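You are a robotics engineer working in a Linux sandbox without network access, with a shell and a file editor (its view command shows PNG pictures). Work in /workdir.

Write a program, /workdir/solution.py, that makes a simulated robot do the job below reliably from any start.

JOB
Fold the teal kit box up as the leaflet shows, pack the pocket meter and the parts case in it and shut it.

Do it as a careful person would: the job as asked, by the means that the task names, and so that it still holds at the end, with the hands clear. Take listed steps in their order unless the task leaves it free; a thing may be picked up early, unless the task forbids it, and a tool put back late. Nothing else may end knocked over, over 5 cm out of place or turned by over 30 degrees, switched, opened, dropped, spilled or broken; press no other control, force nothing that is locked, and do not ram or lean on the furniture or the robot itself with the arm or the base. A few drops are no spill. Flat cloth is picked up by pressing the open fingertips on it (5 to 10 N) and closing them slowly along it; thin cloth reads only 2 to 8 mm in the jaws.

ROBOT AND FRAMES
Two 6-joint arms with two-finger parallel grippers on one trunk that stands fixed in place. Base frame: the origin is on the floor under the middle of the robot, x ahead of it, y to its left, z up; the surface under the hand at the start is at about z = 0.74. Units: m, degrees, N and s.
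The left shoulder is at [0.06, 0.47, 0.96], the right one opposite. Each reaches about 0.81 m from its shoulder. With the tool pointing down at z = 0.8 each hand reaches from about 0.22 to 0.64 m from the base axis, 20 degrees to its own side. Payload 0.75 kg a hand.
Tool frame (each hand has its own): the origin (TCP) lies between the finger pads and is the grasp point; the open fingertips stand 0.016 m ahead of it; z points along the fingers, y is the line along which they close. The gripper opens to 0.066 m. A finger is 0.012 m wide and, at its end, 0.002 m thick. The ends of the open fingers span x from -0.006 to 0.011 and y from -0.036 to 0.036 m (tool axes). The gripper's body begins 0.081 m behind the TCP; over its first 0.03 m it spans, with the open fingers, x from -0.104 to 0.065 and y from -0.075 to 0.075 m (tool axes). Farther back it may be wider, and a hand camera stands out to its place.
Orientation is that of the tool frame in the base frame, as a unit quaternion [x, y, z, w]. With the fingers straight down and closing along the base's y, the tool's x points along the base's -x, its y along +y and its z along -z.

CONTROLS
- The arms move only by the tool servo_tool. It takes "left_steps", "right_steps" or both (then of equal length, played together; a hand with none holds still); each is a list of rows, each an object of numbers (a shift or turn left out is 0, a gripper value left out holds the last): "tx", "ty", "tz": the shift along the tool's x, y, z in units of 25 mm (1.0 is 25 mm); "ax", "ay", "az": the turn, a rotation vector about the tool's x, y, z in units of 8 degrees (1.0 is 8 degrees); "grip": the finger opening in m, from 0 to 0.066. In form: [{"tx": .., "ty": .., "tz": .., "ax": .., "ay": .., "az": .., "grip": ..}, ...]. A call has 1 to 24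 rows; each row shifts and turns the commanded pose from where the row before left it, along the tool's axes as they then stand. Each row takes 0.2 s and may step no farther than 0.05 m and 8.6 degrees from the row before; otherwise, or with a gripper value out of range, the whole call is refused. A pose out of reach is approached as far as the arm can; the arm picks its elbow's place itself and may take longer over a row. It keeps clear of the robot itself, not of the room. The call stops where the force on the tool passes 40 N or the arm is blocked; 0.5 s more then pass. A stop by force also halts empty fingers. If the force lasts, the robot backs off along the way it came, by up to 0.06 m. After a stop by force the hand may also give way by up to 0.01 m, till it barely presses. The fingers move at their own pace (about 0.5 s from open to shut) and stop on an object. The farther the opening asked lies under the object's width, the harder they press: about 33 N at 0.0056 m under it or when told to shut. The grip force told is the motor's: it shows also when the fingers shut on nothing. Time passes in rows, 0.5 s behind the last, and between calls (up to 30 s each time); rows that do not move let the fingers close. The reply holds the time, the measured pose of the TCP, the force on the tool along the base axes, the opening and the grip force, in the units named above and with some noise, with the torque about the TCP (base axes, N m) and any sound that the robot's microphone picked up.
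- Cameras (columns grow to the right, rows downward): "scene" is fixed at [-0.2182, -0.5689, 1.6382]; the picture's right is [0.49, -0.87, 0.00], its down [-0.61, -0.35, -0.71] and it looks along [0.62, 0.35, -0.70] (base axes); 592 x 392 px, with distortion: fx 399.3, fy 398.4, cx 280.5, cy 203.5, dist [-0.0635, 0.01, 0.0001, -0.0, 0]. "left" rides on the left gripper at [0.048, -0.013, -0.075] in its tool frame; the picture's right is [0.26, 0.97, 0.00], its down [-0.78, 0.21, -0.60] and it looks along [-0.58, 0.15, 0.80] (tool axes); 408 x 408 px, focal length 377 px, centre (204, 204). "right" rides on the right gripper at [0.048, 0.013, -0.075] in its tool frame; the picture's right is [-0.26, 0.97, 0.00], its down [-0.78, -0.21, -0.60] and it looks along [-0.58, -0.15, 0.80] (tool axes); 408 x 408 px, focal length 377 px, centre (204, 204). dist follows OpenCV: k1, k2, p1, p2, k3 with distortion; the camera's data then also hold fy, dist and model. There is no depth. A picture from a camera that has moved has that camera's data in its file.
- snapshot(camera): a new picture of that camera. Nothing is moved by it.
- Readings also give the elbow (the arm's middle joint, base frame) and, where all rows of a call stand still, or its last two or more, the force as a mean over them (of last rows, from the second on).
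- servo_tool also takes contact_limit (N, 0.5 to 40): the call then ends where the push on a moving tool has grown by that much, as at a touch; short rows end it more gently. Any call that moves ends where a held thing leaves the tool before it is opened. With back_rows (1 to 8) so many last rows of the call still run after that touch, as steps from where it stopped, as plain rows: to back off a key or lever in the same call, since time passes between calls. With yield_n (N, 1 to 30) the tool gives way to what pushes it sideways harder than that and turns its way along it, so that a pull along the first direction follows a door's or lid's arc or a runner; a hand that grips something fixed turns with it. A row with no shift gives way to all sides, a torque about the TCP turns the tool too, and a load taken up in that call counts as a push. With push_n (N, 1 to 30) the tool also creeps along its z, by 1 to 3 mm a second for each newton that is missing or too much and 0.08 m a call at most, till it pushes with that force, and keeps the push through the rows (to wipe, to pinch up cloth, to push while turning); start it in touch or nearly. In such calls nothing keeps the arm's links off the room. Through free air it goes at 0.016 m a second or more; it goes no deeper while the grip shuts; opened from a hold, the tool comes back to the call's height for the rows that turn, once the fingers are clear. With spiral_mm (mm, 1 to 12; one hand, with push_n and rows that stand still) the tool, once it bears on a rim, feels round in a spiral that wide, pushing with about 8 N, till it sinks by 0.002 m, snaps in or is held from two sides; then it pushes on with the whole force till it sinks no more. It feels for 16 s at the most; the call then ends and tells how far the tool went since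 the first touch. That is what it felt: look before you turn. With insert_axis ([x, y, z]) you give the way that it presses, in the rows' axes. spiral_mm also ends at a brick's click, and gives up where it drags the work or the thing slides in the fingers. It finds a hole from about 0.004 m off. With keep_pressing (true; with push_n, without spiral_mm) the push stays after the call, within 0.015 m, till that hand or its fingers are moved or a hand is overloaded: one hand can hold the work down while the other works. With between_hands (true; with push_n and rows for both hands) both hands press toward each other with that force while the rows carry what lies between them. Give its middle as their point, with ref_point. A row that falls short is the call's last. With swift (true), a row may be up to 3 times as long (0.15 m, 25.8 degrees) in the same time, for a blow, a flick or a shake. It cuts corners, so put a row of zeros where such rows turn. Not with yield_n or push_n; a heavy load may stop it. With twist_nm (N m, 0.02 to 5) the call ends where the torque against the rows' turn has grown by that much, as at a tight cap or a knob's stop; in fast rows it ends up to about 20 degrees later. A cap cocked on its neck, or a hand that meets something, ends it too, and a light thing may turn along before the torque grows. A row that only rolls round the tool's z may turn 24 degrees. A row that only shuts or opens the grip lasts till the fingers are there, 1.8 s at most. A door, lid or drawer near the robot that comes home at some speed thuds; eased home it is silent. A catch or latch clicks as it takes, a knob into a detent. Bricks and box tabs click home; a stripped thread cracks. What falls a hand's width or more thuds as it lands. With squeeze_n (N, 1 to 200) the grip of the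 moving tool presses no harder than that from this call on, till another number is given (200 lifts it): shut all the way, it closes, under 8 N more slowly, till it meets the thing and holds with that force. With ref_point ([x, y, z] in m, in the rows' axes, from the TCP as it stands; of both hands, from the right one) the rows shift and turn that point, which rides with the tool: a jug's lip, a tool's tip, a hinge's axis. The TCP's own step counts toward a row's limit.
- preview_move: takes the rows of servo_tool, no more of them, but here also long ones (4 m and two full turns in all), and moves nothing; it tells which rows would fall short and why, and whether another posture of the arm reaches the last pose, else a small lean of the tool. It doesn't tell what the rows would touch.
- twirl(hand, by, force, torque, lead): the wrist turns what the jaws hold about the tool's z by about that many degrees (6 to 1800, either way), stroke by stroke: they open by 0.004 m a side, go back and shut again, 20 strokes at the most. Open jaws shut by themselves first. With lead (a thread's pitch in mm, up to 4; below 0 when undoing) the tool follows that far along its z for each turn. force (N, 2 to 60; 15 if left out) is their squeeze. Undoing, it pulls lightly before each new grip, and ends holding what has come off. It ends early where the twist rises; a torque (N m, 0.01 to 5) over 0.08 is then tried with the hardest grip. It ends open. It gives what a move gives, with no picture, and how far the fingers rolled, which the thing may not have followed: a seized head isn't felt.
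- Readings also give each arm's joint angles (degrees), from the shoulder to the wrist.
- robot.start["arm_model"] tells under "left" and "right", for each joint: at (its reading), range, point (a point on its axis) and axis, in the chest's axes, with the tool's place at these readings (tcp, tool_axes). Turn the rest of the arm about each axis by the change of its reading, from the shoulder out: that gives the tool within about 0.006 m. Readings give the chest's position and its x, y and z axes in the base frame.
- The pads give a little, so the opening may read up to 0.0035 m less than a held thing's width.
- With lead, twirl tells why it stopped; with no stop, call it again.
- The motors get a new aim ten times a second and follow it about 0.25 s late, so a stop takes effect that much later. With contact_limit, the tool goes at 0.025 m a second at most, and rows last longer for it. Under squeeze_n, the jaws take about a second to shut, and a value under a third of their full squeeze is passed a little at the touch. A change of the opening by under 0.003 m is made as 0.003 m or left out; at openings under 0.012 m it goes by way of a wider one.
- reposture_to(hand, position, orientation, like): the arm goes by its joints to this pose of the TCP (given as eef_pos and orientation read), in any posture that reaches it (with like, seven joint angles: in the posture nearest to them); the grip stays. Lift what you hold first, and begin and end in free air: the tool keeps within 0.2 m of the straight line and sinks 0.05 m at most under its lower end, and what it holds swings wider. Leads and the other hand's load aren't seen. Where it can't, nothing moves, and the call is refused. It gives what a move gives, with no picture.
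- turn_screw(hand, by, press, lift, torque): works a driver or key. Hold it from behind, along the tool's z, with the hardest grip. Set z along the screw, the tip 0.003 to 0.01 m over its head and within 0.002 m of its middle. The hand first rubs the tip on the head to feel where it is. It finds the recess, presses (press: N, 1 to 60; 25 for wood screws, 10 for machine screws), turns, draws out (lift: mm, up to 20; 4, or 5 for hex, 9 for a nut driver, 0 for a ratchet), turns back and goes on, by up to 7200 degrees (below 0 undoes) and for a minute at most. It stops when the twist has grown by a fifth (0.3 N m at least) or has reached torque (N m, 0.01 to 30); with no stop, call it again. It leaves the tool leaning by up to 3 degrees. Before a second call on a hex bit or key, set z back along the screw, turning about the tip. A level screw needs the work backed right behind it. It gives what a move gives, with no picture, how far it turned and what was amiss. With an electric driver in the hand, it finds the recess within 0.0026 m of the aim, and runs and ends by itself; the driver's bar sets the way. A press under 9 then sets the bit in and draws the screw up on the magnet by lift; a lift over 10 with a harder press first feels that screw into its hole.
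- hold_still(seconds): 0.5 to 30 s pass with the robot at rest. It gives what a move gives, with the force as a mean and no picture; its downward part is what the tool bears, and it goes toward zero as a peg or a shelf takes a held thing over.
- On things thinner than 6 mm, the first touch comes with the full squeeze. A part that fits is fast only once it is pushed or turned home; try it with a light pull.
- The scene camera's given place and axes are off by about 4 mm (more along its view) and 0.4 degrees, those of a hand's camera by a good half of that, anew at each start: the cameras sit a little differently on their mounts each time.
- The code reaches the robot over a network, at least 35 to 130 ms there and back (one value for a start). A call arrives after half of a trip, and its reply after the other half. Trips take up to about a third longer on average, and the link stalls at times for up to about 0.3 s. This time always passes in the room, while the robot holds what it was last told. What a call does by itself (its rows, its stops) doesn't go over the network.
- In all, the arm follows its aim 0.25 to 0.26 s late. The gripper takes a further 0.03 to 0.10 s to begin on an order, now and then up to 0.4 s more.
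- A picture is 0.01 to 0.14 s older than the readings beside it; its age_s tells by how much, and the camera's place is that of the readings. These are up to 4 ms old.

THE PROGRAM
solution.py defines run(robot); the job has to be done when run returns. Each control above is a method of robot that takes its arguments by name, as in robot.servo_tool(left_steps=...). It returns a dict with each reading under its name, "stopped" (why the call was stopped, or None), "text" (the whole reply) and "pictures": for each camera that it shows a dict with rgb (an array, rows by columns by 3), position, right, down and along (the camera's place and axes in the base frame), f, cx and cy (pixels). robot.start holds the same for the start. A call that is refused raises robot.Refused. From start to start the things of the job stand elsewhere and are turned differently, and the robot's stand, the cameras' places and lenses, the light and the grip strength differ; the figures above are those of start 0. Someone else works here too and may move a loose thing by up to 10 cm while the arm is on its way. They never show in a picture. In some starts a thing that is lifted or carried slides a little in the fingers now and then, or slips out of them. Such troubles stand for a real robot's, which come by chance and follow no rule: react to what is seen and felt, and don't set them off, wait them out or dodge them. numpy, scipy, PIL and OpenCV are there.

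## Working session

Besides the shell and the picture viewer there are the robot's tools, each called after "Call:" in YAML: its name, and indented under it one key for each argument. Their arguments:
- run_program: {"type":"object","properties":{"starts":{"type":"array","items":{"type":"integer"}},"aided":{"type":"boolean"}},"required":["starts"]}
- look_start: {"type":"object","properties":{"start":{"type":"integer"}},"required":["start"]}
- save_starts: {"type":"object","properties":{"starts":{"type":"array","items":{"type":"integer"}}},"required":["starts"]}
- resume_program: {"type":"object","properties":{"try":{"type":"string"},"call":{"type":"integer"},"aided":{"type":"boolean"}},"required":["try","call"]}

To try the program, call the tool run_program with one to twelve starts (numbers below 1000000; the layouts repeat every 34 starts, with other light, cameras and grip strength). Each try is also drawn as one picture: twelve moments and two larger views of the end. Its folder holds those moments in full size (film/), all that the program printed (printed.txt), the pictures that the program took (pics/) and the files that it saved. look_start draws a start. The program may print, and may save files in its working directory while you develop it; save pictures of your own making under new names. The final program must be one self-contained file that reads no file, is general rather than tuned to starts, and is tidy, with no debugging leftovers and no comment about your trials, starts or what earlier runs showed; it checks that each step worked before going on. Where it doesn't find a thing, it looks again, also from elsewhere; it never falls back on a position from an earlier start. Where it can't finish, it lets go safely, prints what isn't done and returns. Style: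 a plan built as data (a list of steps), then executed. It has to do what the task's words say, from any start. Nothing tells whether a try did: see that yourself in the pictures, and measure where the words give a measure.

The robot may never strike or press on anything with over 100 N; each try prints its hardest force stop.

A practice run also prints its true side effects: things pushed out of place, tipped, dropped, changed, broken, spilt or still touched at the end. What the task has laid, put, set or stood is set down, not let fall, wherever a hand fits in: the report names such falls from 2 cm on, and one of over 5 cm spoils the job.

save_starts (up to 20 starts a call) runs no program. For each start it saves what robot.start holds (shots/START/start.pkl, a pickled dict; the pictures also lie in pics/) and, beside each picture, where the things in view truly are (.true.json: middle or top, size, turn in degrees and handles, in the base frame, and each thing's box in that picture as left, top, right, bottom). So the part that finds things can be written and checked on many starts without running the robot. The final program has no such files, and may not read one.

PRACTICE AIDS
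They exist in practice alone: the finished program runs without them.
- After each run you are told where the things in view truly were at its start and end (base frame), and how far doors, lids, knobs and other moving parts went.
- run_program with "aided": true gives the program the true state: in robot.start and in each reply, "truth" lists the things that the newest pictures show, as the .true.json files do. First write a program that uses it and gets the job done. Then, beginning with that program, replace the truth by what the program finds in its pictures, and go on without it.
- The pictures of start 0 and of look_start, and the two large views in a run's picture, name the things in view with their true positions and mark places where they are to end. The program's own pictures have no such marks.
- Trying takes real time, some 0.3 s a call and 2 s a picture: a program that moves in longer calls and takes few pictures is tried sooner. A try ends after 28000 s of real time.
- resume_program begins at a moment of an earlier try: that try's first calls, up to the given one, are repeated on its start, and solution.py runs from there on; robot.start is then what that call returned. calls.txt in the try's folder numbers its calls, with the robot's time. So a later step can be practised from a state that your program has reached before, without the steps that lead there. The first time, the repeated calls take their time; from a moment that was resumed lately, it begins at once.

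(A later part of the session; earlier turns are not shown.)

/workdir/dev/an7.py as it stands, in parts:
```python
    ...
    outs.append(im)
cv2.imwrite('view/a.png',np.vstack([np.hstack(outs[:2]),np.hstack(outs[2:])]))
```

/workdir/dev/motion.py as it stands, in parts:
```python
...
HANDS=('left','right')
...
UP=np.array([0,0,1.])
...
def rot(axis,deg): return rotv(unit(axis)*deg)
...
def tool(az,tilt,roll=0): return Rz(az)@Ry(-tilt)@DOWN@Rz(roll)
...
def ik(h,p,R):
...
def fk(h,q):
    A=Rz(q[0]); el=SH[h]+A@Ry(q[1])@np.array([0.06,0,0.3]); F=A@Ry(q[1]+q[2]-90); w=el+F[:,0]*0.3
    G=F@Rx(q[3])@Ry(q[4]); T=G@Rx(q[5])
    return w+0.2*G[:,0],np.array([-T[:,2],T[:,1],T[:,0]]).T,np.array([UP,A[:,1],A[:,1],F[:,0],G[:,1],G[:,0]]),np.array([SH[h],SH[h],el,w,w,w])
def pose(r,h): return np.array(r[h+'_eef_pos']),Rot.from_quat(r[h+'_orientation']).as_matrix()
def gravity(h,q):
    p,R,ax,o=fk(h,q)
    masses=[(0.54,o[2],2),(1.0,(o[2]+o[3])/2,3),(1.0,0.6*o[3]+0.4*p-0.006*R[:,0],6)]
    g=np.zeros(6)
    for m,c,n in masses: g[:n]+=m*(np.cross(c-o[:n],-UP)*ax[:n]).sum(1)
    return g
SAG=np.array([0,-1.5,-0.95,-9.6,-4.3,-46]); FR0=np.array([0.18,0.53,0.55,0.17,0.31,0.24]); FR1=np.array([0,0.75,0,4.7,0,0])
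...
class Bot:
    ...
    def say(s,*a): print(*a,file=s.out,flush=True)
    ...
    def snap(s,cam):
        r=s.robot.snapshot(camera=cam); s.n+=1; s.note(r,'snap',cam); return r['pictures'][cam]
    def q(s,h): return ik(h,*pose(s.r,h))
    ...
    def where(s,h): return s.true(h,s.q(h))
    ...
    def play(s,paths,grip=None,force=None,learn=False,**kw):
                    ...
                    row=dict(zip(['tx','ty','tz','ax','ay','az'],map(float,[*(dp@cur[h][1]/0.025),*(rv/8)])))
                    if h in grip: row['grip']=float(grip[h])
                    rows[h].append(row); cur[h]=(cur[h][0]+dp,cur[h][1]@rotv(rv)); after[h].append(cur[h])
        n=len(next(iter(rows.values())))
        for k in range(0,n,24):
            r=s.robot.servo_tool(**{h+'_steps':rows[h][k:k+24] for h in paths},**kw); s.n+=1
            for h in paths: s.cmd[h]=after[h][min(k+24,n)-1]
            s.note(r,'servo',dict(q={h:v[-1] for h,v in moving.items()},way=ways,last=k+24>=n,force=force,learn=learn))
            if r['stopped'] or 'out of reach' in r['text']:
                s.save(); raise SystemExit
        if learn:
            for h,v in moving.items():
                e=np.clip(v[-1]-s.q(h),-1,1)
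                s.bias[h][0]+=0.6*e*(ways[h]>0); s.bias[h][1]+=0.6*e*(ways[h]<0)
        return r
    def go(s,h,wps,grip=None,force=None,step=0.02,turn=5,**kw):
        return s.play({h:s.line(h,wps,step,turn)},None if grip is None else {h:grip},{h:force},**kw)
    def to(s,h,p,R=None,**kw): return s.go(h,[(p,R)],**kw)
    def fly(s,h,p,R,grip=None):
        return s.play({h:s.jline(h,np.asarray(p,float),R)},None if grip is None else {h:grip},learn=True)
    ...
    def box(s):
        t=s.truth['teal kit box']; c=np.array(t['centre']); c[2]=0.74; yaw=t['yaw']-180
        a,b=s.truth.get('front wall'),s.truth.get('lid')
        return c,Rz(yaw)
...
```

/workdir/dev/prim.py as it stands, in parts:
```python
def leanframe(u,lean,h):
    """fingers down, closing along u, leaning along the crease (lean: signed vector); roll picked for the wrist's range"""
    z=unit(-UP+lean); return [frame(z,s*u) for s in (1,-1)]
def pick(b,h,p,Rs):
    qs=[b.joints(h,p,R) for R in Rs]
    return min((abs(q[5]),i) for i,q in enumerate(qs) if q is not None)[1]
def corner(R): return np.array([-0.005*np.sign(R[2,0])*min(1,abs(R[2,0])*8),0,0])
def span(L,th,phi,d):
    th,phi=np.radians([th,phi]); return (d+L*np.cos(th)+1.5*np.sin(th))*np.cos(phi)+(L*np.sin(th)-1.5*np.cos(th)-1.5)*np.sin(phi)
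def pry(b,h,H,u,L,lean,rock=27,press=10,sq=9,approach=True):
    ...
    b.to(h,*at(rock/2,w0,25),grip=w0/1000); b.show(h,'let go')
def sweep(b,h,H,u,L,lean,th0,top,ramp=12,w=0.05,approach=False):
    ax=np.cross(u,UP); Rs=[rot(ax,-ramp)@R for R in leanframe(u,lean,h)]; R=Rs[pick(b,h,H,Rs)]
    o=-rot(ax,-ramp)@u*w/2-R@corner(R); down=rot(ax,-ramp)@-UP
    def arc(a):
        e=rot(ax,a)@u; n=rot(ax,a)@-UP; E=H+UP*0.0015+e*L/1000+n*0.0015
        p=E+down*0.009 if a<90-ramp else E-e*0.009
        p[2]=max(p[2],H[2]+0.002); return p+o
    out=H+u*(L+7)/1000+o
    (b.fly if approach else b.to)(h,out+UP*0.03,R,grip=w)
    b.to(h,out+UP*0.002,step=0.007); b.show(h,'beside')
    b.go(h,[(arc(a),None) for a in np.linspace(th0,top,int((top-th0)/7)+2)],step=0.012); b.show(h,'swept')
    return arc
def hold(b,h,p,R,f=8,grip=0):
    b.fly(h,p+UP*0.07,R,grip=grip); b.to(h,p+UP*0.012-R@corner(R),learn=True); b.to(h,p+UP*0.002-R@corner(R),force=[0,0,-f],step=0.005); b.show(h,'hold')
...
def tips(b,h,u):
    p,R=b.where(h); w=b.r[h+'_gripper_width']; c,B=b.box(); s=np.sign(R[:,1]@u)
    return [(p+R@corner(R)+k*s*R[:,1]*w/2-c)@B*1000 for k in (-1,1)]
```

```bash
cd /workdir && ./o
```

```text
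== /workdir/runs/020_start0
right start inner [  71.4 -243.7    5.9] outer [ 130.6 -244.4    2.5] phi -3.3 w 59.3 0.0 [11.2, 5.9, 3.6] [0.414, -0.004, 0.742] 0.0
right -2.3 inner [  71.3 -243.5    5. ] outer [ 131.3 -244.     2.7] phi -2.2 w 60.1 0.1 [14.8, 8.3, 3.7] [0.414, -0.004, 0.742] 0.1
right close inner [  75.1 -244.2    5.7] outer [ 122.7 -244.7    4.4] phi -1.6 w 47.6 4.4 [9.3, 3.9, 0.0] [0.414, -0.003, 0.742] 0.9
right close inner [  77.6 -244.4    5.1] outer [ 122.  -244.5    3.5] phi -2.1 w 44.5 7.9 [-9.8, -6.9, 16.3] [0.413, -0.002, 0.742] 0.3
right 0 inner [  78.2 -243.9    5. ] outer [ 121.9 -244.3    5.3] phi 0.3 w 43.7 5.5 [13.9, 6.8, 3.0] [0.413, -0.002, 0.742] 3.0
right 3 inner [  78.5 -244.1    5.1] outer [ 121.7 -244.5    7.5] phi 3.1 w 43.3 5.5 [15.1, 7.3, 2.7] [0.413, -0.002, 0.742] 6.0
right 6 inner [  78.7 -244.     5.3] outer [ 120.2 -244.7    9.8] phi 6.2 w 41.7 0.0 [14.4, 8.3, 2.7] [0.413, -0.002, 0.742] 0.4
right 10 inner [  78.5 -244.1    5.3] outer [ 119.2 -245.    12.5] phi 10.1 w 41.3 0.1 [16.9, 8.4, 0.7] [0.413, -0.002, 0.742] 0.4
right 15 inner [  77.2 -244.8    5.6] outer [ 117.1 -245.9   16.2] phi 14.9 w 41.3 0.1 [16.4, 9.1, 0.5] [0.413, -0.001, 0.742] 0.4
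right 20 inner [  80.7 -243.4    5.8] outer [ 119.6 -243.8   19.5] phi 19.5 w 41.3 0.1 [15.3, 9.7, -0.4] [0.412, -0.001, 0.742] 0.4
right 25 inner [  79.7 -244.3    6.4] outer [ 119.  -245.    24.6] phi 24.8 w 43.3 0.1 [12.5, 7.3, 0.9] [0.412, 0.0, 0.742] 0.4
right 30 inner [  80.4 -244.1    6.8] outer [ 117.2 -244.6   27.9] phi 29.8 w 42.5 0.0 [9.7, 5.3, 16.0] [0.412, 0.0, 0.742] 0.4
```

```bash
cd /workdir && ./res 009_start0 4 && cat > dev/exp.py <<'EOF'
def body(b):
    def axes():
        c,B=b.box(); return (lambda x,y,z=0:c+B@np.array([x,y,z])/1000),B[:,0],B[:,1]
    W,X,Y=axes()
    hold(b,'right',W(20,-10),tool(80,42,-70),f=12)
    W,X,Y=axes()
    h,H,u,L,lean,ramp,w='left',W(-86.5,0),-X,48.9,-Y*0.55,12,0.05
    ax=np.cross(u,UP); Rs=[rot(ax,-ramp)@R for R in leanframe(u,lean,h)]; R=Rs[pick(b,h,H,Rs)]
    o=-rot(ax,-ramp)@u*w/2-R@corner(R)
    def show(t):
        i,o_=tips(b,h,u); b.say(h,t,'outer',o_.round(1),b.r[h+'_contact_force'],b.truth['teal kit box']['centre'],b.truth['teal kit box']['yaw'],'holder',(b.where('right')[0]*1000).round(1),b.truth['right side']['now'])
    P=lambda r,z:H+u*r/1000+UP*z/1000+o
    b.fly(h,P(L+7,40),R,grip=w); b.to(h,P(L+7,6),learn=True); show('near')
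    b.to(h,P(L+7,-1),step=0.004,force=[0,0,-2]); show('down')
    for r in (L+1,L-4,L-9):
        b.to(h,P(r,-1),step=0.003,force=[0,0,-1]); show('in %d'%r)
    for r,z in ((-11,1),(-13,3),(-15,6),(-17,10),(-19,16),(-22,24),(-26,32)):
        b.to(h,P(L+r,z),step=0.003); show('up %d'%z)
EOF
cat dev/motion.py dev/prim.py dev/exp.py > solution.py
```

```text
/workdir/runs/009_start0 3.8 snap
```

Call:
resume_program:
  try: "009_start0"
  call: 4
  aided: true

```text
start 0: the program ran to its end; ended at 26 s after 16 calls; force stops 0; side effects: kit box is still touched; picture: runs/021_start0/film.png
truly, at the start (base frame, m): teal kit box middle [0.414, -0.004, 0.742], turned 169.0 degrees; pocket meter middle [0.435, 0.295, 0.748], turned 27.0 degrees; teal kit box inside top [0.413, -0.005, 0.743], turned 169.0 degrees; parts case middle [0.573, -0.283, 0.748], turned -154.0 degrees; teal kit box right front ear middle [0.326, 0.128, 0.742], turned to 0.0 degrees (shut 90.0, open 0.0); teal kit box wall top middle [0.44, 0.133, 0.742], turned to 0.0 degrees (shut 90.0, open 0.0); teal kit box inner wall middle [0.445, 0.16, 0.742], turned to 0.0 degrees (shut 90.0, open 0.0); teal kit box front wall middle [0.434, 0.106, 0.742], turned to 0.0 degrees (shut 90.0, open 0.0); teal kit box right side middle [0.304, 0.017, 0.742], turned to -0.0 degrees (shut 90.0, open 0.0); teal kit box left front ear middle [0.544, 0.086, 0.742], turned to 0.0 degrees (shut 90.0, open 0.0); teal kit box right back ear middle [0.284, -0.092, 0.742], turned to -0.0 degrees (shut 90.0, open 0.0); teal kit box left side middle [0.523, -0.025, 0.742], turned to -0.0 degrees (shut 90.0, open 0.0); parts holder middle [0.58, -0.86, 0.75], turned -90.0 degrees; teal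 kit box back wall middle [0.393, -0.113, 0.742], turned to -0.1 degrees (shut 90.0, open 0.0); orange pulley middle [0.351, 0.475, 0.762], turned 180.0 degrees; box leaflet middle [0.68, 0.042, 0.873], turned -101.0 degrees
truly, at the end (base frame, m): teal kit box middle [0.424, -0.007, 0.741], turned 168.0 degrees; pocket meter middle [0.435, 0.295, 0.748], turned 27.0 degrees; parts case middle [0.573, -0.283, 0.748], turned -154.0 degrees; teal kit box right side middle [0.315, 0.016, 0.741], turned to 0.0 degrees (shut 90.0, open 0.0); teal kit box back wall middle [0.401, -0.116, 0.741], turned to 0.0 degrees (shut 90.0, open 0.0); teal kit box left side middle [0.533, -0.031, 0.742], turned to 0.1 degrees (shut 90.0, open 0.0); teal kit box right front ear middle [0.339, 0.126, 0.742], turned to 0.2 degrees (shut 90.0, open 0.0); teal kit box right back ear middle [0.292, -0.093, 0.742], turned to 0.1 degrees (shut 90.0, open 0.0); teal kit box left back ear middle [0.509, -0.139, 0.742], turned to 0.1 degrees (shut 90.0, open 0.0); teal kit box front wall middle [0.447, 0.101, 0.742], turned to 0.3 degrees (shut 90.0, open 0.0); teal kit box wall top middle [0.453, 0.129, 0.742], turned to 0.0 degrees (shut 90.0, open 0.0); teal kit box left front ear middle [0.556, 0.079, 0.742], turned to 0.3 degrees (shut 90.0, open 0.0); teal kit box lid middle [0.379, -0.22, 0.742], turned to -0.0 degrees (shut 90.0, open 0.0); teal kit box inner wall middle [0.459, 0.156, 0.742], turned to 0.0 degrees (shut 90.0, open 0.0); teal kit box left lid wing middle [0.477, -0.244, 0.741], turned to 0.0 degrees (shut 90.0, open 0.0); teal kit box right lid wing middle [0.279, -0.202, 0.742], turned to -0.0 degrees (shut 90.0, open 0.0)
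truly, parts that move: teal kit box right front ear turns from 90 (shut) to 0 (open) degrees: 0 at the start, 0 to 0.2 on the way, 0.2 at the end; teal kit box wall top turns from 90 (shut) to 0 (open) degrees: 0 at the start, 0 to 0 on the way, 0 at the end; teal kit box inner wall turns from 90 (shut) to 0 (open) degrees: 0 at the start, 0 to 0 on the way, 0 at the end; teal kit box front wall turns from 90 (shut) to 0 (open) degrees: 0 at the start, 0 to 0.3 on the way, 0.3 at the end; teal kit box right side turns from 90 (shut) to 0 (open) degrees: -0 at the start, -0 to 10 on the way, 0 at the end; teal kit box left front ear turns from 90 (shut) to 0 (open) degrees: 0 at the start, 0 to 0.3 on the way, 0.3 at the end; teal kit box right back ear turns from 90 (shut) to 0 (open) degrees: -0 at the start, -0 to 0.1 on the way, 0.1 at the end; teal kit box left side turns from 90 (shut) to 0 (open) degrees: -0 at the start, -0 to 0.1 on the way, 0.1 at the end
```

```bash
cd /workdir && ./o
```

```text
== /workdir/runs/021_start0
#7 hold r tip [15.1 -11.8 3.1] err [-0.4 -2.0 -0.1] 2.2d F [-8.9 -12.8 22.4] w0.0 | box [0.414, -0.003, 0.741] 169.0 0 
left near outer [-141.4    0.2    5.8] [-6.4, 9.2, 7.0] [0.414, -0.003, 0.741] 169.0 holder [426.4 -17.4 743.1] 0.0
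left down outer [-142.9    0.7   -0.8] [-7.5, 13.5, 13.1] [0.414, -0.003, 0.741] 169.0 holder [426.4 -17.5 743.1] 0.0
left in 49 outer [-139.9   -0.9   -0.5] [-11.2, 13.6, 9.4] [0.414, -0.003, 0.741] 169.0 holder [426.5 -17.5 743.1] 0.0
left in 44 outer [-139.2   -1.5   -0.9] [-14.4, 15.9, 13.9] [0.414, -0.003, 0.741] 169.0 holder [426.8 -17.8 743.1] 0.0
left in 39 outer [-139.5    0.6   -1. ] [-18.0, 16.6, 14.1] [0.416, -0.005, 0.741] 170.0 holder [428.6 -19.1 743.1] 0.0
left up 1 outer [-139.4    0.8   -0.8] [-16.1, 13.3, 8.4] [0.418, -0.006, 0.741] 170.0 holder [429.8 -19.9 743.2] 0.0
left up 3 outer [-139.8   -2.5   -0.2] [-7.7, -0.6, -9.3] [0.42, -0.006, 0.741] 169.0 holder [430.7 -20.6 743.3] 0.8
left up 6 outer [-139.3   -0.3    1.5] [-8.0, -0.4, -9.1] [0.421, -0.007, 0.741] 169.0 holder [431.6 -21.  743.3] 2.9
left up 10 outer [-138.9   -2.5    3.5] [-8.6, 2.3, -11.4] [0.422, -0.007, 0.741] 168.0 holder [432.2 -21.3 743.4] 5.0
left up 16 outer [-139.2   -1.8    7.8] [-9.0, 2.0, -11.9] [0.424, -0.007, 0.742] 168.0 holder [432.9 -21.8 743.3] 10.0
left up 24 outer [-122.8   -0.8   25.1] [-2.0, 1.1, -7.5] [0.424, -0.007, 0.741] 168.0 holder [433.  -21.8 743.3] 0.0
left up 32 outer [-118.5   -0.8   33.3] [-2.1, 1.2, -9.0] [0.424, -0.007, 0.741] 168.0 holder [433.  -21.8 743.2] 0.0
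```

```bash
cd /workdir && python3 - <<'EOF'
s=open('dev/prim.py').read()
a=s.index('def pry'); e=s.index('def sweep')
s=s[:a]+'''def pry(b,h,H,u,L,lean,rock=30,press=14,sq=9,assist=4,approach=True,name=None):
    ax=np.cross(u,UP); d=min(15,61.5-L)
    Rs=leanframe(u,lean,h); R0=Rs[pick(b,h,H,Rs)]; cn=corner(R0); P=H-u*d/1000+UP*0.003
    def at(phi,w,dz=0):
        R=rot(ax,phi)@R0
        return P+UP*dz/1000+rot(ax,phi)@u*w/2000-R@cn,R
    def show(t):
        i,o=tips(b,h,u); w=b.r[h+'_gripper_width']*1000; phi=np.degrees(np.arcsin((o[2]-i[2])/w))
        b.say('#%d'%b.n,h,t,'inner',i.round(1),'outer',o.round(1),'phi %.1f'%phi,'w %.1f'%w,b.r[h+'_grip_force'],b.r[h+'_contact_force'],b.truth['teal kit box']['centre'],b.truth.get(name,{}).get('now')); return phi
    w0=min(66,L+d+6); pt=cn-R0.T@u*(L+d)/2000; F=[0,0,-press,*pt]; G=[*(-u*assist-UP*press),*pt]
    if approach: b.fly(h,*at(-4,w0,70),grip=w0/1000)
    b.to(h,*at(-4,w0,7),step=0.015,grip=w0/1000,learn=True); show('near')
    b.to(h,*at(-4,w0,1),step=0.004,force=[0,0,-4]); show('down')
    phi=-3.3
    for i in range(4):
        b.to(h,*at(phi,w0),force=F); got=show('level')
        if got>-2.6: break
        phi+=min(1,-2.2-got)
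    b.to(h,*at(phi,L+d),grip=(L+2)/1000,force=G,squeeze_n=sq); show('close')
    b.go(h,[at(p,span(L,(p+3)*1.2,p,d-2)) for p in np.linspace(4,rock,4)],force=G,turn=9); show('rock'); b.say('    ',b.q(h).round())
    b.to(h,*at(rock,L+d,6),grip=w0/1000)
    b.to(h,*at(rock/2,w0,25),grip=w0/1000); show('let go')
'''+s[e:]
s=s.replace("b.go(h,[(arc(a),None) for a in np.linspace(th0,top,int((top-th0)/7)+2)],step=0.012); b.show(h,'swept')","""for part in np.array_split(np.linspace(th0,top,int((top-th0)/7)+2),5):
        b.go(h,[(arc(a),None) for a in part],step=0.012,force=rot(ax,part.mean()+15)@UP*3); b.show(h,'swept %d'%part[-1])""").replace("p=E+down*0.009 if","p=E+down*0.012 if")
open('dev/prim.py','w').write(s)
EOF
cat > dev/exp.py <<'EOF'
def body(b):
    def axes():
        c,B=b.box(); return (lambda x,y,z=0:c+B@np.array([x,y,z])/1000),B[:,0],B[:,1]
    W,X,Y=axes()
    pry(b,'right',W(82,-235),X,40.9,-Y*0.3,rock=33,name='left lid wing')
    W,X,Y=axes()
    hold(b,'left',W(-10,-170),tool(-70,57,0))
    W,X,Y=axes()
    arc=sweep(b,'right',W(82,-225),X,40.9,Y*0.5,12,150,approach=True)
    for a in (165,180,190):
        b.to('right',arc(a),step=0.004,force=[0,0,-5]); b.show('right','flat %d'%a)
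    b.snap('right')
    b.go('right',[(arc(a),None) for a in range(170,50,-10)]); b.show('right','back')
    b.snap('right')
EOF
cat dev/motion.py dev/prim.py dev/exp.py > solution.py
```

```text
(no output)
```

Call:
resume_program:
  try: "009_start0"
  call: 4
  aided: true

```text
start 0: the program ran to its end; ended at 45 s after 26 calls; force stops 0; side effects: kit box lid is still touched; picture: runs/022_start0/film.png
truly, at the start (base frame, m): teal kit box middle [0.414, -0.004, 0.742], turned 169.0 degrees; pocket meter middle [0.435, 0.295, 0.748], turned 27.0 degrees; teal kit box inside top [0.413, -0.005, 0.743], turned 169.0 degrees; parts case middle [0.573, -0.283, 0.748], turned -154.0 degrees; teal kit box right front ear middle [0.326, 0.128, 0.742], turned to 0.0 degrees (shut 90.0, open 0.0); teal kit box wall top middle [0.44, 0.133, 0.742], turned to 0.0 degrees (shut 90.0, open 0.0); teal kit box inner wall middle [0.445, 0.16, 0.742], turned to 0.0 degrees (shut 90.0, open 0.0); teal kit box front wall middle [0.434, 0.106, 0.742], turned to 0.0 degrees (shut 90.0, open 0.0); teal kit box right side middle [0.304, 0.017, 0.742], turned to -0.0 degrees (shut 90.0, open 0.0); teal kit box left front ear middle [0.544, 0.086, 0.742], turned to 0.0 degrees (shut 90.0, open 0.0); teal kit box right back ear middle [0.284, -0.092, 0.742], turned to -0.0 degrees (shut 90.0, open 0.0); teal kit box left side middle [0.523, -0.025, 0.742], turned to -0.0 degrees (shut 90.0, open 0.0); parts holder middle [0.58, -0.86, 0.75], turned -90.0 degrees; teal kit box back wall middle [0.393, -0.113, 0.742], turned to -0.1 degrees (shut 90.0, open 0.0); orange pulley middle [0.351, 0.475, 0.762], turned 180.0 degrees; box leaflet middle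 [0.68, 0.042, 0.873], turned -101.0 degrees
truly, at the end (base frame, m): teal kit box middle [0.408, 0.0, 0.742], turned 169.0 degrees; pocket meter middle [0.435, 0.295, 0.748], turned 27.0 degrees; teal kit box inside top [0.408, -0.002, 0.743], turned 169.0 degrees; teal kit box left lid wing middle [0.464, -0.237, 0.742], turned to 1.4 degrees (shut 90.0, open 0.0); teal kit box back wall middle [0.386, -0.109, 0.742], turned to -0.1 degrees (shut 90.0, open 0.0); teal kit box lid middle [0.365, -0.213, 0.741], turned to 0.1 degrees (shut 90.0, open 0.0); teal kit box right lid wing middle [0.266, -0.196, 0.742], turned to 0.3 degrees (shut 90.0, open 0.0); teal kit box right back ear middle [0.278, -0.087, 0.742], turned to 0.1 degrees (shut 90.0, open 0.0); teal kit box left back ear middle [0.495, -0.131, 0.742], turned to 0.0 degrees (shut 90.0, open 0.0); teal kit box lid flap middle [0.345, -0.313, 0.742], turned to 0.4 degrees (shut 90.0, open 0.0); teal kit box right side middle [0.299, 0.022, 0.742], turned to 0.0 degrees (shut 90.0, open 0.0); teal kit box left side middle [0.517, -0.023, 0.742], turned to 0.0 degrees (shut 90.0, open 0.0); teal kit box front wall middle [0.43, 0.109, 0.742], turned to 0.0 degrees (shut 90.0, open 0.0); teal kit box right front ear middle [0.322, 0.132, 0.742], turned to 0.1 degrees (shut 90.0, open 0.0); teal kit box left front ear middle [0.54, 0.088, 0.742], turned to 0.0 degrees (shut 90.0, open 0.0); teal kit box wall top middle [0.436, 0.136, 0.742], turned to -0.0 degrees (shut 90.0, open 0.0)
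truly, parts that move: teal kit box right front ear turns from 90 (shut) to 0 (open) degrees: 0 at the start, 0 to 0.1 on the way, 0.1 at the end; teal kit box wall top turns from 90 (shut) to 0 (open) degrees: 0 at the start, 0 to 0 on the way, -0 at the end; teal kit box inner wall turns from 90 (shut) to 0 (open) degrees: 0 at the start, 0 to 0 on the way, 0 at the end; teal kit box front wall turns from 90 (shut) to 0 (open) degrees: 0 at the start, 0 to 0 on the way, 0 at the end; teal kit box right side turns from 90 (shut) to 0 (open) degrees: -0 at the start, -0 to -0 on the way, 0 at the end; teal kit box left front ear turns from 90 (shut) to 0 (open) degrees: 0 at the start, 0 to 0 on the way, 0 at the end; teal kit box right back ear turns from 90 (shut) to 0 (open) degrees: -0 at the start, -0 to 0.1 on the way, 0.1 at the end; teal kit box left side turns from 90 (shut) to 0 (open) degrees: -0 at the start, -0 to -0 on the way, 0 at the end
```

```bash
cd /workdir && ./o
```

```text
== /workdir/runs/022_start0
#6 right near inner [  66.6 -237.3    9.4] outer [ 128.5 -237.5    5. ] phi -4.1 w 62.0 0.0 [-11.3, -6.9, 4.7] [0.414, -0.004, 0.742] 0.0
#7 right down inner [  67.8 -235.5    6.5] outer [ 128.5 -236.5    2.5] phi -3.8 w 60.8 0.1 [-5.9, -3.0, 14.9] [0.414, -0.004, 0.742] 0.0
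#8 right level inner [  68.8 -234.7    5.1] outer [ 128.8 -236.4    2.1] phi -2.8 w 60.1 0.1 [2.2, 1.5, 29.3] [0.414, -0.004, 0.742] 0.0
#9 right level inner [  69.6 -234.6    4.7] outer [ 131.2 -235.8    2.3] phi -2.2 w 61.6 0.1 [7.0, 2.3, 28.8] [0.413, -0.004, 0.742] 0.2
#10 right close inner [  68.9 -234.9    5.2] outer [ 126.1 -235.9    2.7] phi -2.5 w 57.3 5.8 [22.0, 2.8, 22.3] [0.414, -0.004, 0.742] 0.2
#11 right rock inner [  73.5 -234.4    6.6] outer [ 109.3 -236.6   28.6] phi 31.5 w 42.1 0.1 [15.4, 7.0, 10.7] [0.409, 0.003, 0.742] 1.0
     [ 45.  37. 104. -49.  48.   7.]
#13 right let go inner [  72.2 -236.8   27.8] outer [ 131.6 -236.6   45.5] phi 16.6 w 62.0 0.1 [-13.1, -9.6, 2.6] [0.409, -0.001, 0.742] 1.1
#16 hold l tip [-8.4 -171.3 3.6] err [0.2 1.1 -2.6] 0.5d F [-4.6 5.8 16.4] w0.0 | box [0.409, -0.001, 0.742] 169.0 0 llw=1
#19 beside r tip [106.3 -220.6 9.4] err [0.4 -0.1 0.0] 0.0d F [-12.1 -7.4 5.7] w49.9 | box [0.409, -0.001, 0.742] 169.0 0 llw=1
#20 swept 39 r tip [84.2 -217.6 24.4] err [-4.8 2.7 2.3] 0.9d F [13.2 7.2 -9.5] w49.9 | box [0.408, -0.001, 0.741] 169.0 0 llw=1
#21 swept 67 r tip [66.5 -217.1 34.8] err [-7.2 3.3 0.5] 1.3d F [15.6 6.7 -7.4] w49.9 | box [0.408, -0.001, 0.741] 169.0 0 llw=1
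#22 swept 94 r tip [50.1 -219.3 39.3] err [-7.7 1.1 -1.5] 1.7d F [14.2 6.9 -7.6] w49.9 | box [0.408, -0.001, 0.741] 169.0 0 llw=1
#23 swept 122 r tip [36.0 -221.1 33.8] err [-7.2 -0.8 -2.9] 1.5d F [14.0 6.8 -8.5] w49.9 | box [0.408, -0.001, 0.741] 169.0 0 llw=1
#24 swept 150 r tip [28.5 -222.6 22.5] err [-3.6 -2.3 -3.6] 1.0d F [3.5 1.0 5.4] w49.9 | box [0.408, -0.001, 0.741] 169.0 0 llw=1
#25 flat 165 r tip [26.9 -224.6 13.1] err [-1.6 -4.3 -5.5] 1.3d F [4.7 0.9 5.4] w49.9 | box [0.408, -0.001, 0.742] 169.0 0 llw=1
#26 flat 180 r tip [28.7 -223.4 11.1] err [1.7 -3.1 0.7] 0.9d F [3.2 -1.9 14.5] w49.9 | box [0.408, -0.001, 0.742] 169.0 0 llw=1
#27 flat 190 r tip [29.2 -224.3 11.0] err [1.7 -3.0 1.7] 0.8d F [-12.2 -13.0 16.8] w49.5 | box [0.408, 0.0, 0.742] 169.0 0 llw=1
#29 back r tip [78.2 -221.8 31.5] err [-0.2 -0.5 -0.3] 0.3d F [-13.5 -6.7 4.4] w49.9 | box [0.408, 0.0, 0.742] 169.0 0 llw=1
```

```bash
cd /workdir && cat > dev/kp.py <<'EOF'
import pickle,glob,numpy as np
exec(open('dev/motion.py').read())
D={h:[] for h in HANDS}
for f in sorted(glob.glob('runs/0[012]*_start0/log.pkl')):
    if int(f[5:8])<9: continue
    for e in pickle.load(open(f,'rb')):
        if e['kind']!='servo' or e['r']['stopped'] or 'out of reach' in e['r']['text']: continue
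        r=e['r']
        for h in HANDS:
            q=ik(h,*pose(r,h)); c=ik(h,*e['cmd'][h])
            if c is None or abs(q[4])<20: continue
            p,R,ax,o=fk(h,q); tau=np.cross(ax,p-o)@np.array(r[h+'_contact_force'])+ax@np.array(r[h+'_torque'])
            D[h].append(np.r_[c-q,tau,gravity(h,q),q])
import matplotlib; matplotlib.use('Agg'); import matplotlib.pyplot as plt
fig,A=plt.subplots(2,6,figsize=(18,7))
for k,h in enumerate(HANDS):
    a=np.array(D[h]); print(h,len(a))
    for j in range(6):
        M=np.c_[a[:,j],a[:,12+j],np.ones(len(a))]; x=np.linalg.lstsq(M,-a[:,6+j],rcond=None)[0]
        print(j,x,'res',np.std(M@x+a[:,6+j]).round(3),'sag',(-x[1]/x[0]).round(2))
        A[k,j].plot(a[:,j]-SAG[j]*a[:,12+j],-a[:,6+j],'.'); A[k,j].grid()
plt.tight_layout(); plt.savefig('view/a.png',dpi=70)
EOF
python3 dev/kp.py
```

```text
Traceback (most recent call last):
  File "/workdir/dev/kp.py", line 14, in <module>
    import matplotlib; matplotlib.use('Agg'); import matplotlib.pyplot as plt
    ^^^^^^^^^^^^^^^^^
ModuleNotFoundError: No module named 'matplotlib'
```

```bash
cd /workdir; ls; ls runs | tail -5; cat dev/motion.py
```

```text
dev
mont
o
pics
res
runs
shots
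solution.py
start0
view
018_start0
019_start0
020_start0
021_start0
022_start0
import numpy as np, os, sys, time, pickle
import cv2
from scipy.spatial.transform import Rotation as Rot
np.set_printoptions(precision=4, suppress=True, linewidth=200)
HANDS=('left','right')
SH={'left':np.array([0.06,0.47,0.96]),'right':np.array([0.06,-0.47,0.96])}
TIP=np.array([0.003,0,0.016])
UP=np.array([0,0,1.])
def unit(v):
    v=np.asarray(v,float); return v/np.linalg.norm(v)
def Rx(d):
    c,s=np.cos(np.radians(d)),np.sin(np.radians(d)); return np.array([[1,0,0],[0,c,-s],[0,s,c]])
def Ry(d):
    c,s=np.cos(np.radians(d)),np.sin(np.radians(d)); return np.array([[c,0,s],[0,1,0],[-s,0,c]])
def Rz(d):
    c,s=np.cos(np.radians(d)),np.sin(np.radians(d)); return np.array([[c,-s,0],[s,c,0],[0,0,1]])
def rotv(v): return Rot.from_rotvec(np.radians(v)).as_matrix()
def vrot(R): return np.degrees(Rot.from_matrix(R).as_rotvec())
def rot(axis,deg): return rotv(unit(axis)*deg)
DOWN=np.diag([-1.,1,-1])
def tool(az,tilt,roll=0): return Rz(az)@Ry(-tilt)@DOWN@Rz(roll)
def frame(z,y):
    z=unit(z); y=unit(np.asarray(y,float)-z*np.dot(y,z)); return np.array([np.cross(y,z),y,z]).T
def azim(h,p):
    d=np.asarray(p)-SH[h]; return np.degrees(np.arctan2(d[1],d[0]))
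def ik(h,p,R):
    w=p-0.2*R[:,2]-SH[h]
    az=np.degrees(np.arctan2(w[1],w[0])); r=np.hypot(w[0],w[1]); d=np.linalg.norm(w)
    a,b=0.30594,0.3
    c=(d*d-a*a-b*b)/(2*a*b)
    if abs(c)>1: return None
    e=np.degrees(np.arccos(c))
    q2=np.degrees(np.arctan2(r,w[2])-np.arctan2(b*np.sin(np.radians(e)),a+b*c))-11.31; q4=e+11.31
    F=Rz(az)@Ry(q2+q4-90); z=F.T@R[:,2]
    q6=np.degrees(np.arccos(np.clip(z[0],-1,1))); q5=np.degrees(np.arctan2(z[1],-z[2]))
    y=(F@Rx(q5)@Ry(q6)).T@R[:,1]
    return np.array([az,q2,q4,q5,q6,np.degrees(np.arctan2(y[2],y[1]))])
def fk(h,q):
    A=Rz(q[0]); el=SH[h]+A@Ry(q[1])@np.array([0.06,0,0.3]); F=A@Ry(q[1]+q[2]-90); w=el+F[:,0]*0.3
    G=F@Rx(q[3])@Ry(q[4]); T=G@Rx(q[5])
    return w+0.2*G[:,0],np.array([-T[:,2],T[:,1],T[:,0]]).T,np.array([UP,A[:,1],A[:,1],F[:,0],G[:,1],G[:,0]]),np.array([SH[h],SH[h],el,w,w,w])
def pose(r,h): return np.array(r[h+'_eef_pos']),Rot.from_quat(r[h+'_orientation']).as_matrix()
def gravity(h,q):
    p,R,ax,o=fk(h,q)
    masses=[(0.54,o[2],2),(1.0,(o[2]+o[3])/2,3),(1.0,0.6*o[3]+0.4*p-0.006*R[:,0],6)]
    g=np.zeros(6)
    for m,c,n in masses: g[:n]+=m*(np.cross(c-o[:n],-UP)*ax[:n]).sum(1)
    return g
SAG=np.array([0,-1.5,-0.95,-9.6,-4.3,-46]); FR0=np.array([0.18,0.53,0.55,0.17,0.31,0.24]); FR1=np.array([0,0.75,0,4.7,0,0])
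KP=np.array([1.5,4.6,4.0,0.3,0.65,0.2])
def spheres(h,q,w):
    p,R,ax,o=fk(h,q); S=[]
    for s in (-1,1):
        S+=[(0.003,s*(w/2+0.001),0.012,0.004),(0.003,s*(w/2+0.002),0.002,0.007)]
        for z,hw,t in ((-0.012,0.006,0.005),(-0.028,0.009,0.007),(-0.045,0.012,0.009),(-0.06,0.016,0.011)):
            S+=[(0.004+k*hw,s*(w/2+t),z,t+0.002) for k in (-1,1)]
    S+=[(x,y,-0.097,0.02) for x in (-0.016,0.016) for y in (-0.057,-0.028,0,0.028,0.057)]
    S+=[(0.048,-0.013 if h=='left' else 0.013,-0.08,0.018),(-0.083,-0.008,-0.108,0.028),(-0.083,0.008,-0.108,0.028),(-0.05,0,-0.118,0.02)]
    S+=[(0,0,z,0.033) for z in (-0.13,-0.165,-0.2)]
    S=np.array(S); S[:,:3]=p+S[:,:3]@R.T
    return np.r_[S,[[*(o[3]+(o[2]-o[3])*t),0.035] for t in (0.15,0.3,0.5,0.7,1)]]
def plate(S): return (np.hypot(np.maximum(S[:,0]-0.18,0),np.maximum(S[:,2]-0.835,0))-S[:,3]).min()
def gap(A,B): return (np.linalg.norm(A[:,None,:3]-B[None,:,:3],axis=2)-A[:,None,3]-B[None,:,3]).min()
class Bot:
    def __init__(s,robot):
        s.robot=robot; s.r=robot.start; s.log=[]; s.truth={}; s.n=0; s.rest={}
        s.cmd={h:pose(s.r,h) for h in HANDS}
        s.off={h:np.zeros(6) for h in HANDS}; s.dp={h:np.zeros(3) for h in HANDS}
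        s.goal={h:s.where(h) for h in HANDS}
        s.bias={h:np.zeros((2,6)) for h in HANDS}
        s.grip={h:s.r[h+'_gripper_width'] for h in HANDS}
        s.out=open('out.txt','w'); s.note(s.r,'start',None)
    def say(s,*a): print(*a,file=s.out,flush=True)
    def note(s,r,kind,arg):
        for t in r.get('truth',[]): s.truth[t['name'].replace('teal kit box ','')]=t
        if 'left_eef_pos' in r: s.r=r
        extra=[l for l in r['text'].split('\n') if not l.startswith(('left_','right_','chest','t:','taken')) and 'joints allow' not in l]
        if extra: s.say('   >>',extra)
        s.log.append(dict(kind=kind,arg=arg,r=r,read=s.r,cmd=dict(s.cmd),truth=dict(s.truth),n=s.n,goal=dict(s.goal),bias={h:v.copy() for h,v in s.bias.items()},grip=dict(s.grip),t=s.r['t']))
    def save(s): pickle.dump(s.log,open('log.pkl','wb'))
    def snap(s,cam):
        r=s.robot.snapshot(camera=cam); s.n+=1; s.note(r,'snap',cam); return r['pictures'][cam]
    def q(s,h): return ik(h,*pose(s.r,h))
    def true(s,h,q):
        p,R,ax,_=fk(h,q); R=rotv(s.off[h]@ax)@R
        return p+s.dp[h]+R@TIP,R
    def where(s,h): return s.true(h,s.q(h))
    def joints(s,h,tip,R):
        p=np.asarray(tip)-R@TIP-s.dp[h]; Rr=R
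        for i in range(3):
            q=ik(h,p,Rr)
            if q is None: return None
            Rr=rotv(-s.off[h]@fk(h,q)[2])@R
        return ik(h,p,Rr)
    def sync(s,h,q=None):
        p,R=fk(h,q)[:2] if q is not None else pose(s.r,h)
        r=s.robot.reposture_to(hand=h,position=list(map(float,p)),orientation=list(map(float,Rot.from_matrix(R).as_quat()))); s.n+=1
        s.cmd[h]=(p,R); s.note(r,'repost',h); s.goal[h]=s.where(h)
    def line(s,h,wps,step=0.02,turn=5):
        p0,R0=s.goal[h]; out=[]
        for p1,R1 in wps:
            p1=np.asarray(p1,float); R1=R0 if R1 is None else R1; rv=vrot(R0.T@R1)
            n=int(max(1,np.ceil(np.linalg.norm(p1-p0)/step-1e-6),np.ceil(np.linalg.norm(rv)/turn-1e-6)))
            out+=[s.joints(h,p0+(p1-p0)*i/n,R0@rotv(rv*i/n)) for i in range(1,n+1)]
            p0,R0=p1,R1
        assert all(q is not None for q in out),'unreachable'
        return out
    def jline(s,h,tip,R):
        q0=s.q(h); q1=s.joints(h,tip,R); assert q1 is not None,'unreachable'
        n=int(max(1,np.ceil(np.max(abs(q1-q0)/[3,3,4,6,5,7]))))
        return [q0+(q1-q0)*i/n for i in range(1,n+1)]
    def commands(s,h,qs,force):
        at=s.q(h); out=[]; way=np.zeros(6); run=np.zeros(6)
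        for i,q in enumerate(qs):
            d=q-at; new=np.sign(d)*(abs(d)>0.04)
            run=np.where(new*way<0,0,run)+abs(d)*abs(new); way=new
            at=np.where(way!=0,q,at); g=gravity(h,q)
            c=q+SAG*g+way*(FR0+FR1*abs(g))+np.where(way>0,s.bias[h][0],np.where(way<0,s.bias[h][1],s.bias[h].mean(0)))
            if force is not None:
                p,R,ax,o=fk(h,q); f=np.asarray(force,float); at_=f[3:] if len(f)>3 else np.zeros(3)
                push=np.cross(ax,p+R@(TIP+at_)-o)@f[:3]/KP
            else: push=0
            out.append(c+push)
        s.rest[h]=q+SAG*g+s.bias[h].mean(0)+push
        return out,way*(run>0.5)
    def play(s,paths,grip=None,force=None,learn=False,**kw):
        grip=grip or {}; force=force or {}
        n=max(len(v) for v in paths.values()); cm={}; ways={}
        g=min(gap(*[spheres(h,paths[h][min(i,len(paths[h])-1)] if h in paths else s.q(h),grip.get(h,s.grip[h])) for h in HANDS]) for i in range(n))
        if g<0.01: s.say('   hands near',round(g*1000))
        g=min(plate(spheres(h,q,grip.get(h,s.grip[h]))) for h,v in paths.items() for q in v)
        if g<0.01: s.say('   plate near',round(g*1000))
        for h,v in paths.items():
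            c,ways[h]=s.commands(h,v,force.get(h)); cm[h]=[fk(h,q)[:2] for q in c+[c[-1]]*(n-len(c))]
            s.goal[h]=s.true(h,v[-1])
        s.grip.update(grip); moving=paths; paths=dict(paths)
        for h in HANDS:
            if h not in paths and s.rest.get(h) is not None and 'squeeze_n' not in kw: paths[h]=None; cm[h]=[fk(h,s.rest[h])[:2]]*n; s.rest[h]=None
        rows={h:[] for h in paths}; cur={h:s.cmd[h] for h in paths}; after={h:[] for h in paths}
        for i in range(n):
            m=max(int(np.ceil(max(np.linalg.norm(cm[h][i][0]-cur[h][0])/0.048,np.linalg.norm(vrot(cur[h][1].T@cm[h][i][1]))/8.4,1e-3))) for h in paths)
            for h in paths:
                dp=(cm[h][i][0]-cur[h][0])/m; rv=vrot(cur[h][1].T@cm[h][i][1])/m
                for k in range(m):
                    row=dict(zip(['tx','ty','tz','ax','ay','az'],map(float,[*(dp@cur[h][1]/0.025),*(rv/8)])))
                    if h in grip: row['grip']=float(grip[h])
                    rows[h].append(row); cur[h]=(cur[h][0]+dp,cur[h][1]@rotv(rv)); after[h].append(cur[h])
        n=len(next(iter(rows.values())))
        for k in range(0,n,24):
            r=s.robot.servo_tool(**{h+'_steps':rows[h][k:k+24] for h in paths},**kw); s.n+=1
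            for h in paths: s.cmd[h]=after[h][min(k+24,n)-1]
            s.note(r,'servo',dict(q={h:v[-1] for h,v in moving.items()},way=ways,last=k+24>=n,force=force,learn=learn))
            if r['stopped'] or 'out of reach' in r['text']:
                s.save(); raise SystemExit
        if learn:
            for h,v in moving.items():
                e=np.clip(v[-1]-s.q(h),-1,1)
                s.bias[h][0]+=0.6*e*(ways[h]>0); s.bias[h][1]+=0.6*e*(ways[h]<0)
        return r
    def go(s,h,wps,grip=None,force=None,step=0.02,turn=5,**kw):
        return s.play({h:s.line(h,wps,step,turn)},None if grip is None else {h:grip},{h:force},**kw)
    def to(s,h,p,R=None,**kw): return s.go(h,[(p,R)],**kw)
    def fly(s,h,p,R,grip=None):
        return s.play({h:s.jline(h,np.asarray(p,float),R)},None if grip is None else {h:grip},learn=True)
    def settle(s,h,tol=0.001):
        for i in range(3):
            if np.linalg.norm(s.where(h)[0]-s.goal[h][0])<tol: break
            s.play({h:[s.joints(h,*s.goal[h])]*1},learn=True)
    def box(s):
        t=s.truth['teal kit box']; c=np.array(t['centre']); c[2]=0.74; yaw=t['yaw']-180
        a,b=s.truth.get('front wall'),s.truth.get('lid')
        return c,Rz(yaw)
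    def show(s,h,tag=''):
        p,R=s.where(h); pc,Rc=s.goal[h]; t=s.truth.get('teal kit box'); c,B=s.box()
        ang=' '.join('%s=%.0f'%(''.join(w[0] for w in k.split())+('d' if k=='lid' else ''),v['now']) for k,v in sorted(s.truth.items()) if 'now' in v and abs(v['now'])>0.9)
        f=lambda v,k=1000:'[%s]'%' '.join('%.1f'%x for x in np.asarray(v)*k)
        s.say(f'#{s.n} {tag} {h[0]} tip',f((p-c)@B),'err',f((p-pc)@B),'%.1fd'%np.linalg.norm(vrot(R@Rc.T)),'F',f(np.array(s.r[h+'_contact_force'])@B,1),'w%.1f'%(s.r[h+'_gripper_width']*1000),'| box',t['centre'],t['yaw'],t['tilt'],ang)
CAL={0:dict(left=([0.708,-0.04,-0.04,-2.909,0.148,4.926],[0,0,1]),right=([-0.6525,-0.43,-0.43,1.34,-0.475,1.58],[-2.5,4,1.3]))}
def run(robot):
    b=Bot(robot)
    for h in HANDS: b.off[h]=np.array(CAL[0][h][0]); b.dp[h]=np.array(CAL[0][h][1])/1000; b.goal[h]=b.where(h)
    if os.path.exists('/workdir/dev/resume.pkl'):
        st=pickle.load(open('/workdir/dev/resume.pkl','rb'))
        if abs(st['t']-b.r['t'])<0.5 and b.r['t']>0: b.cmd=st['cmd']; b.n=st['n']; b.bias=st['bias']; b.grip=st['grip']; b.goal=st['goal']; b.truth={**st['truth'],**b.truth}
    try: body(b)
    except SystemExit: pass
    finally: b.save()
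```

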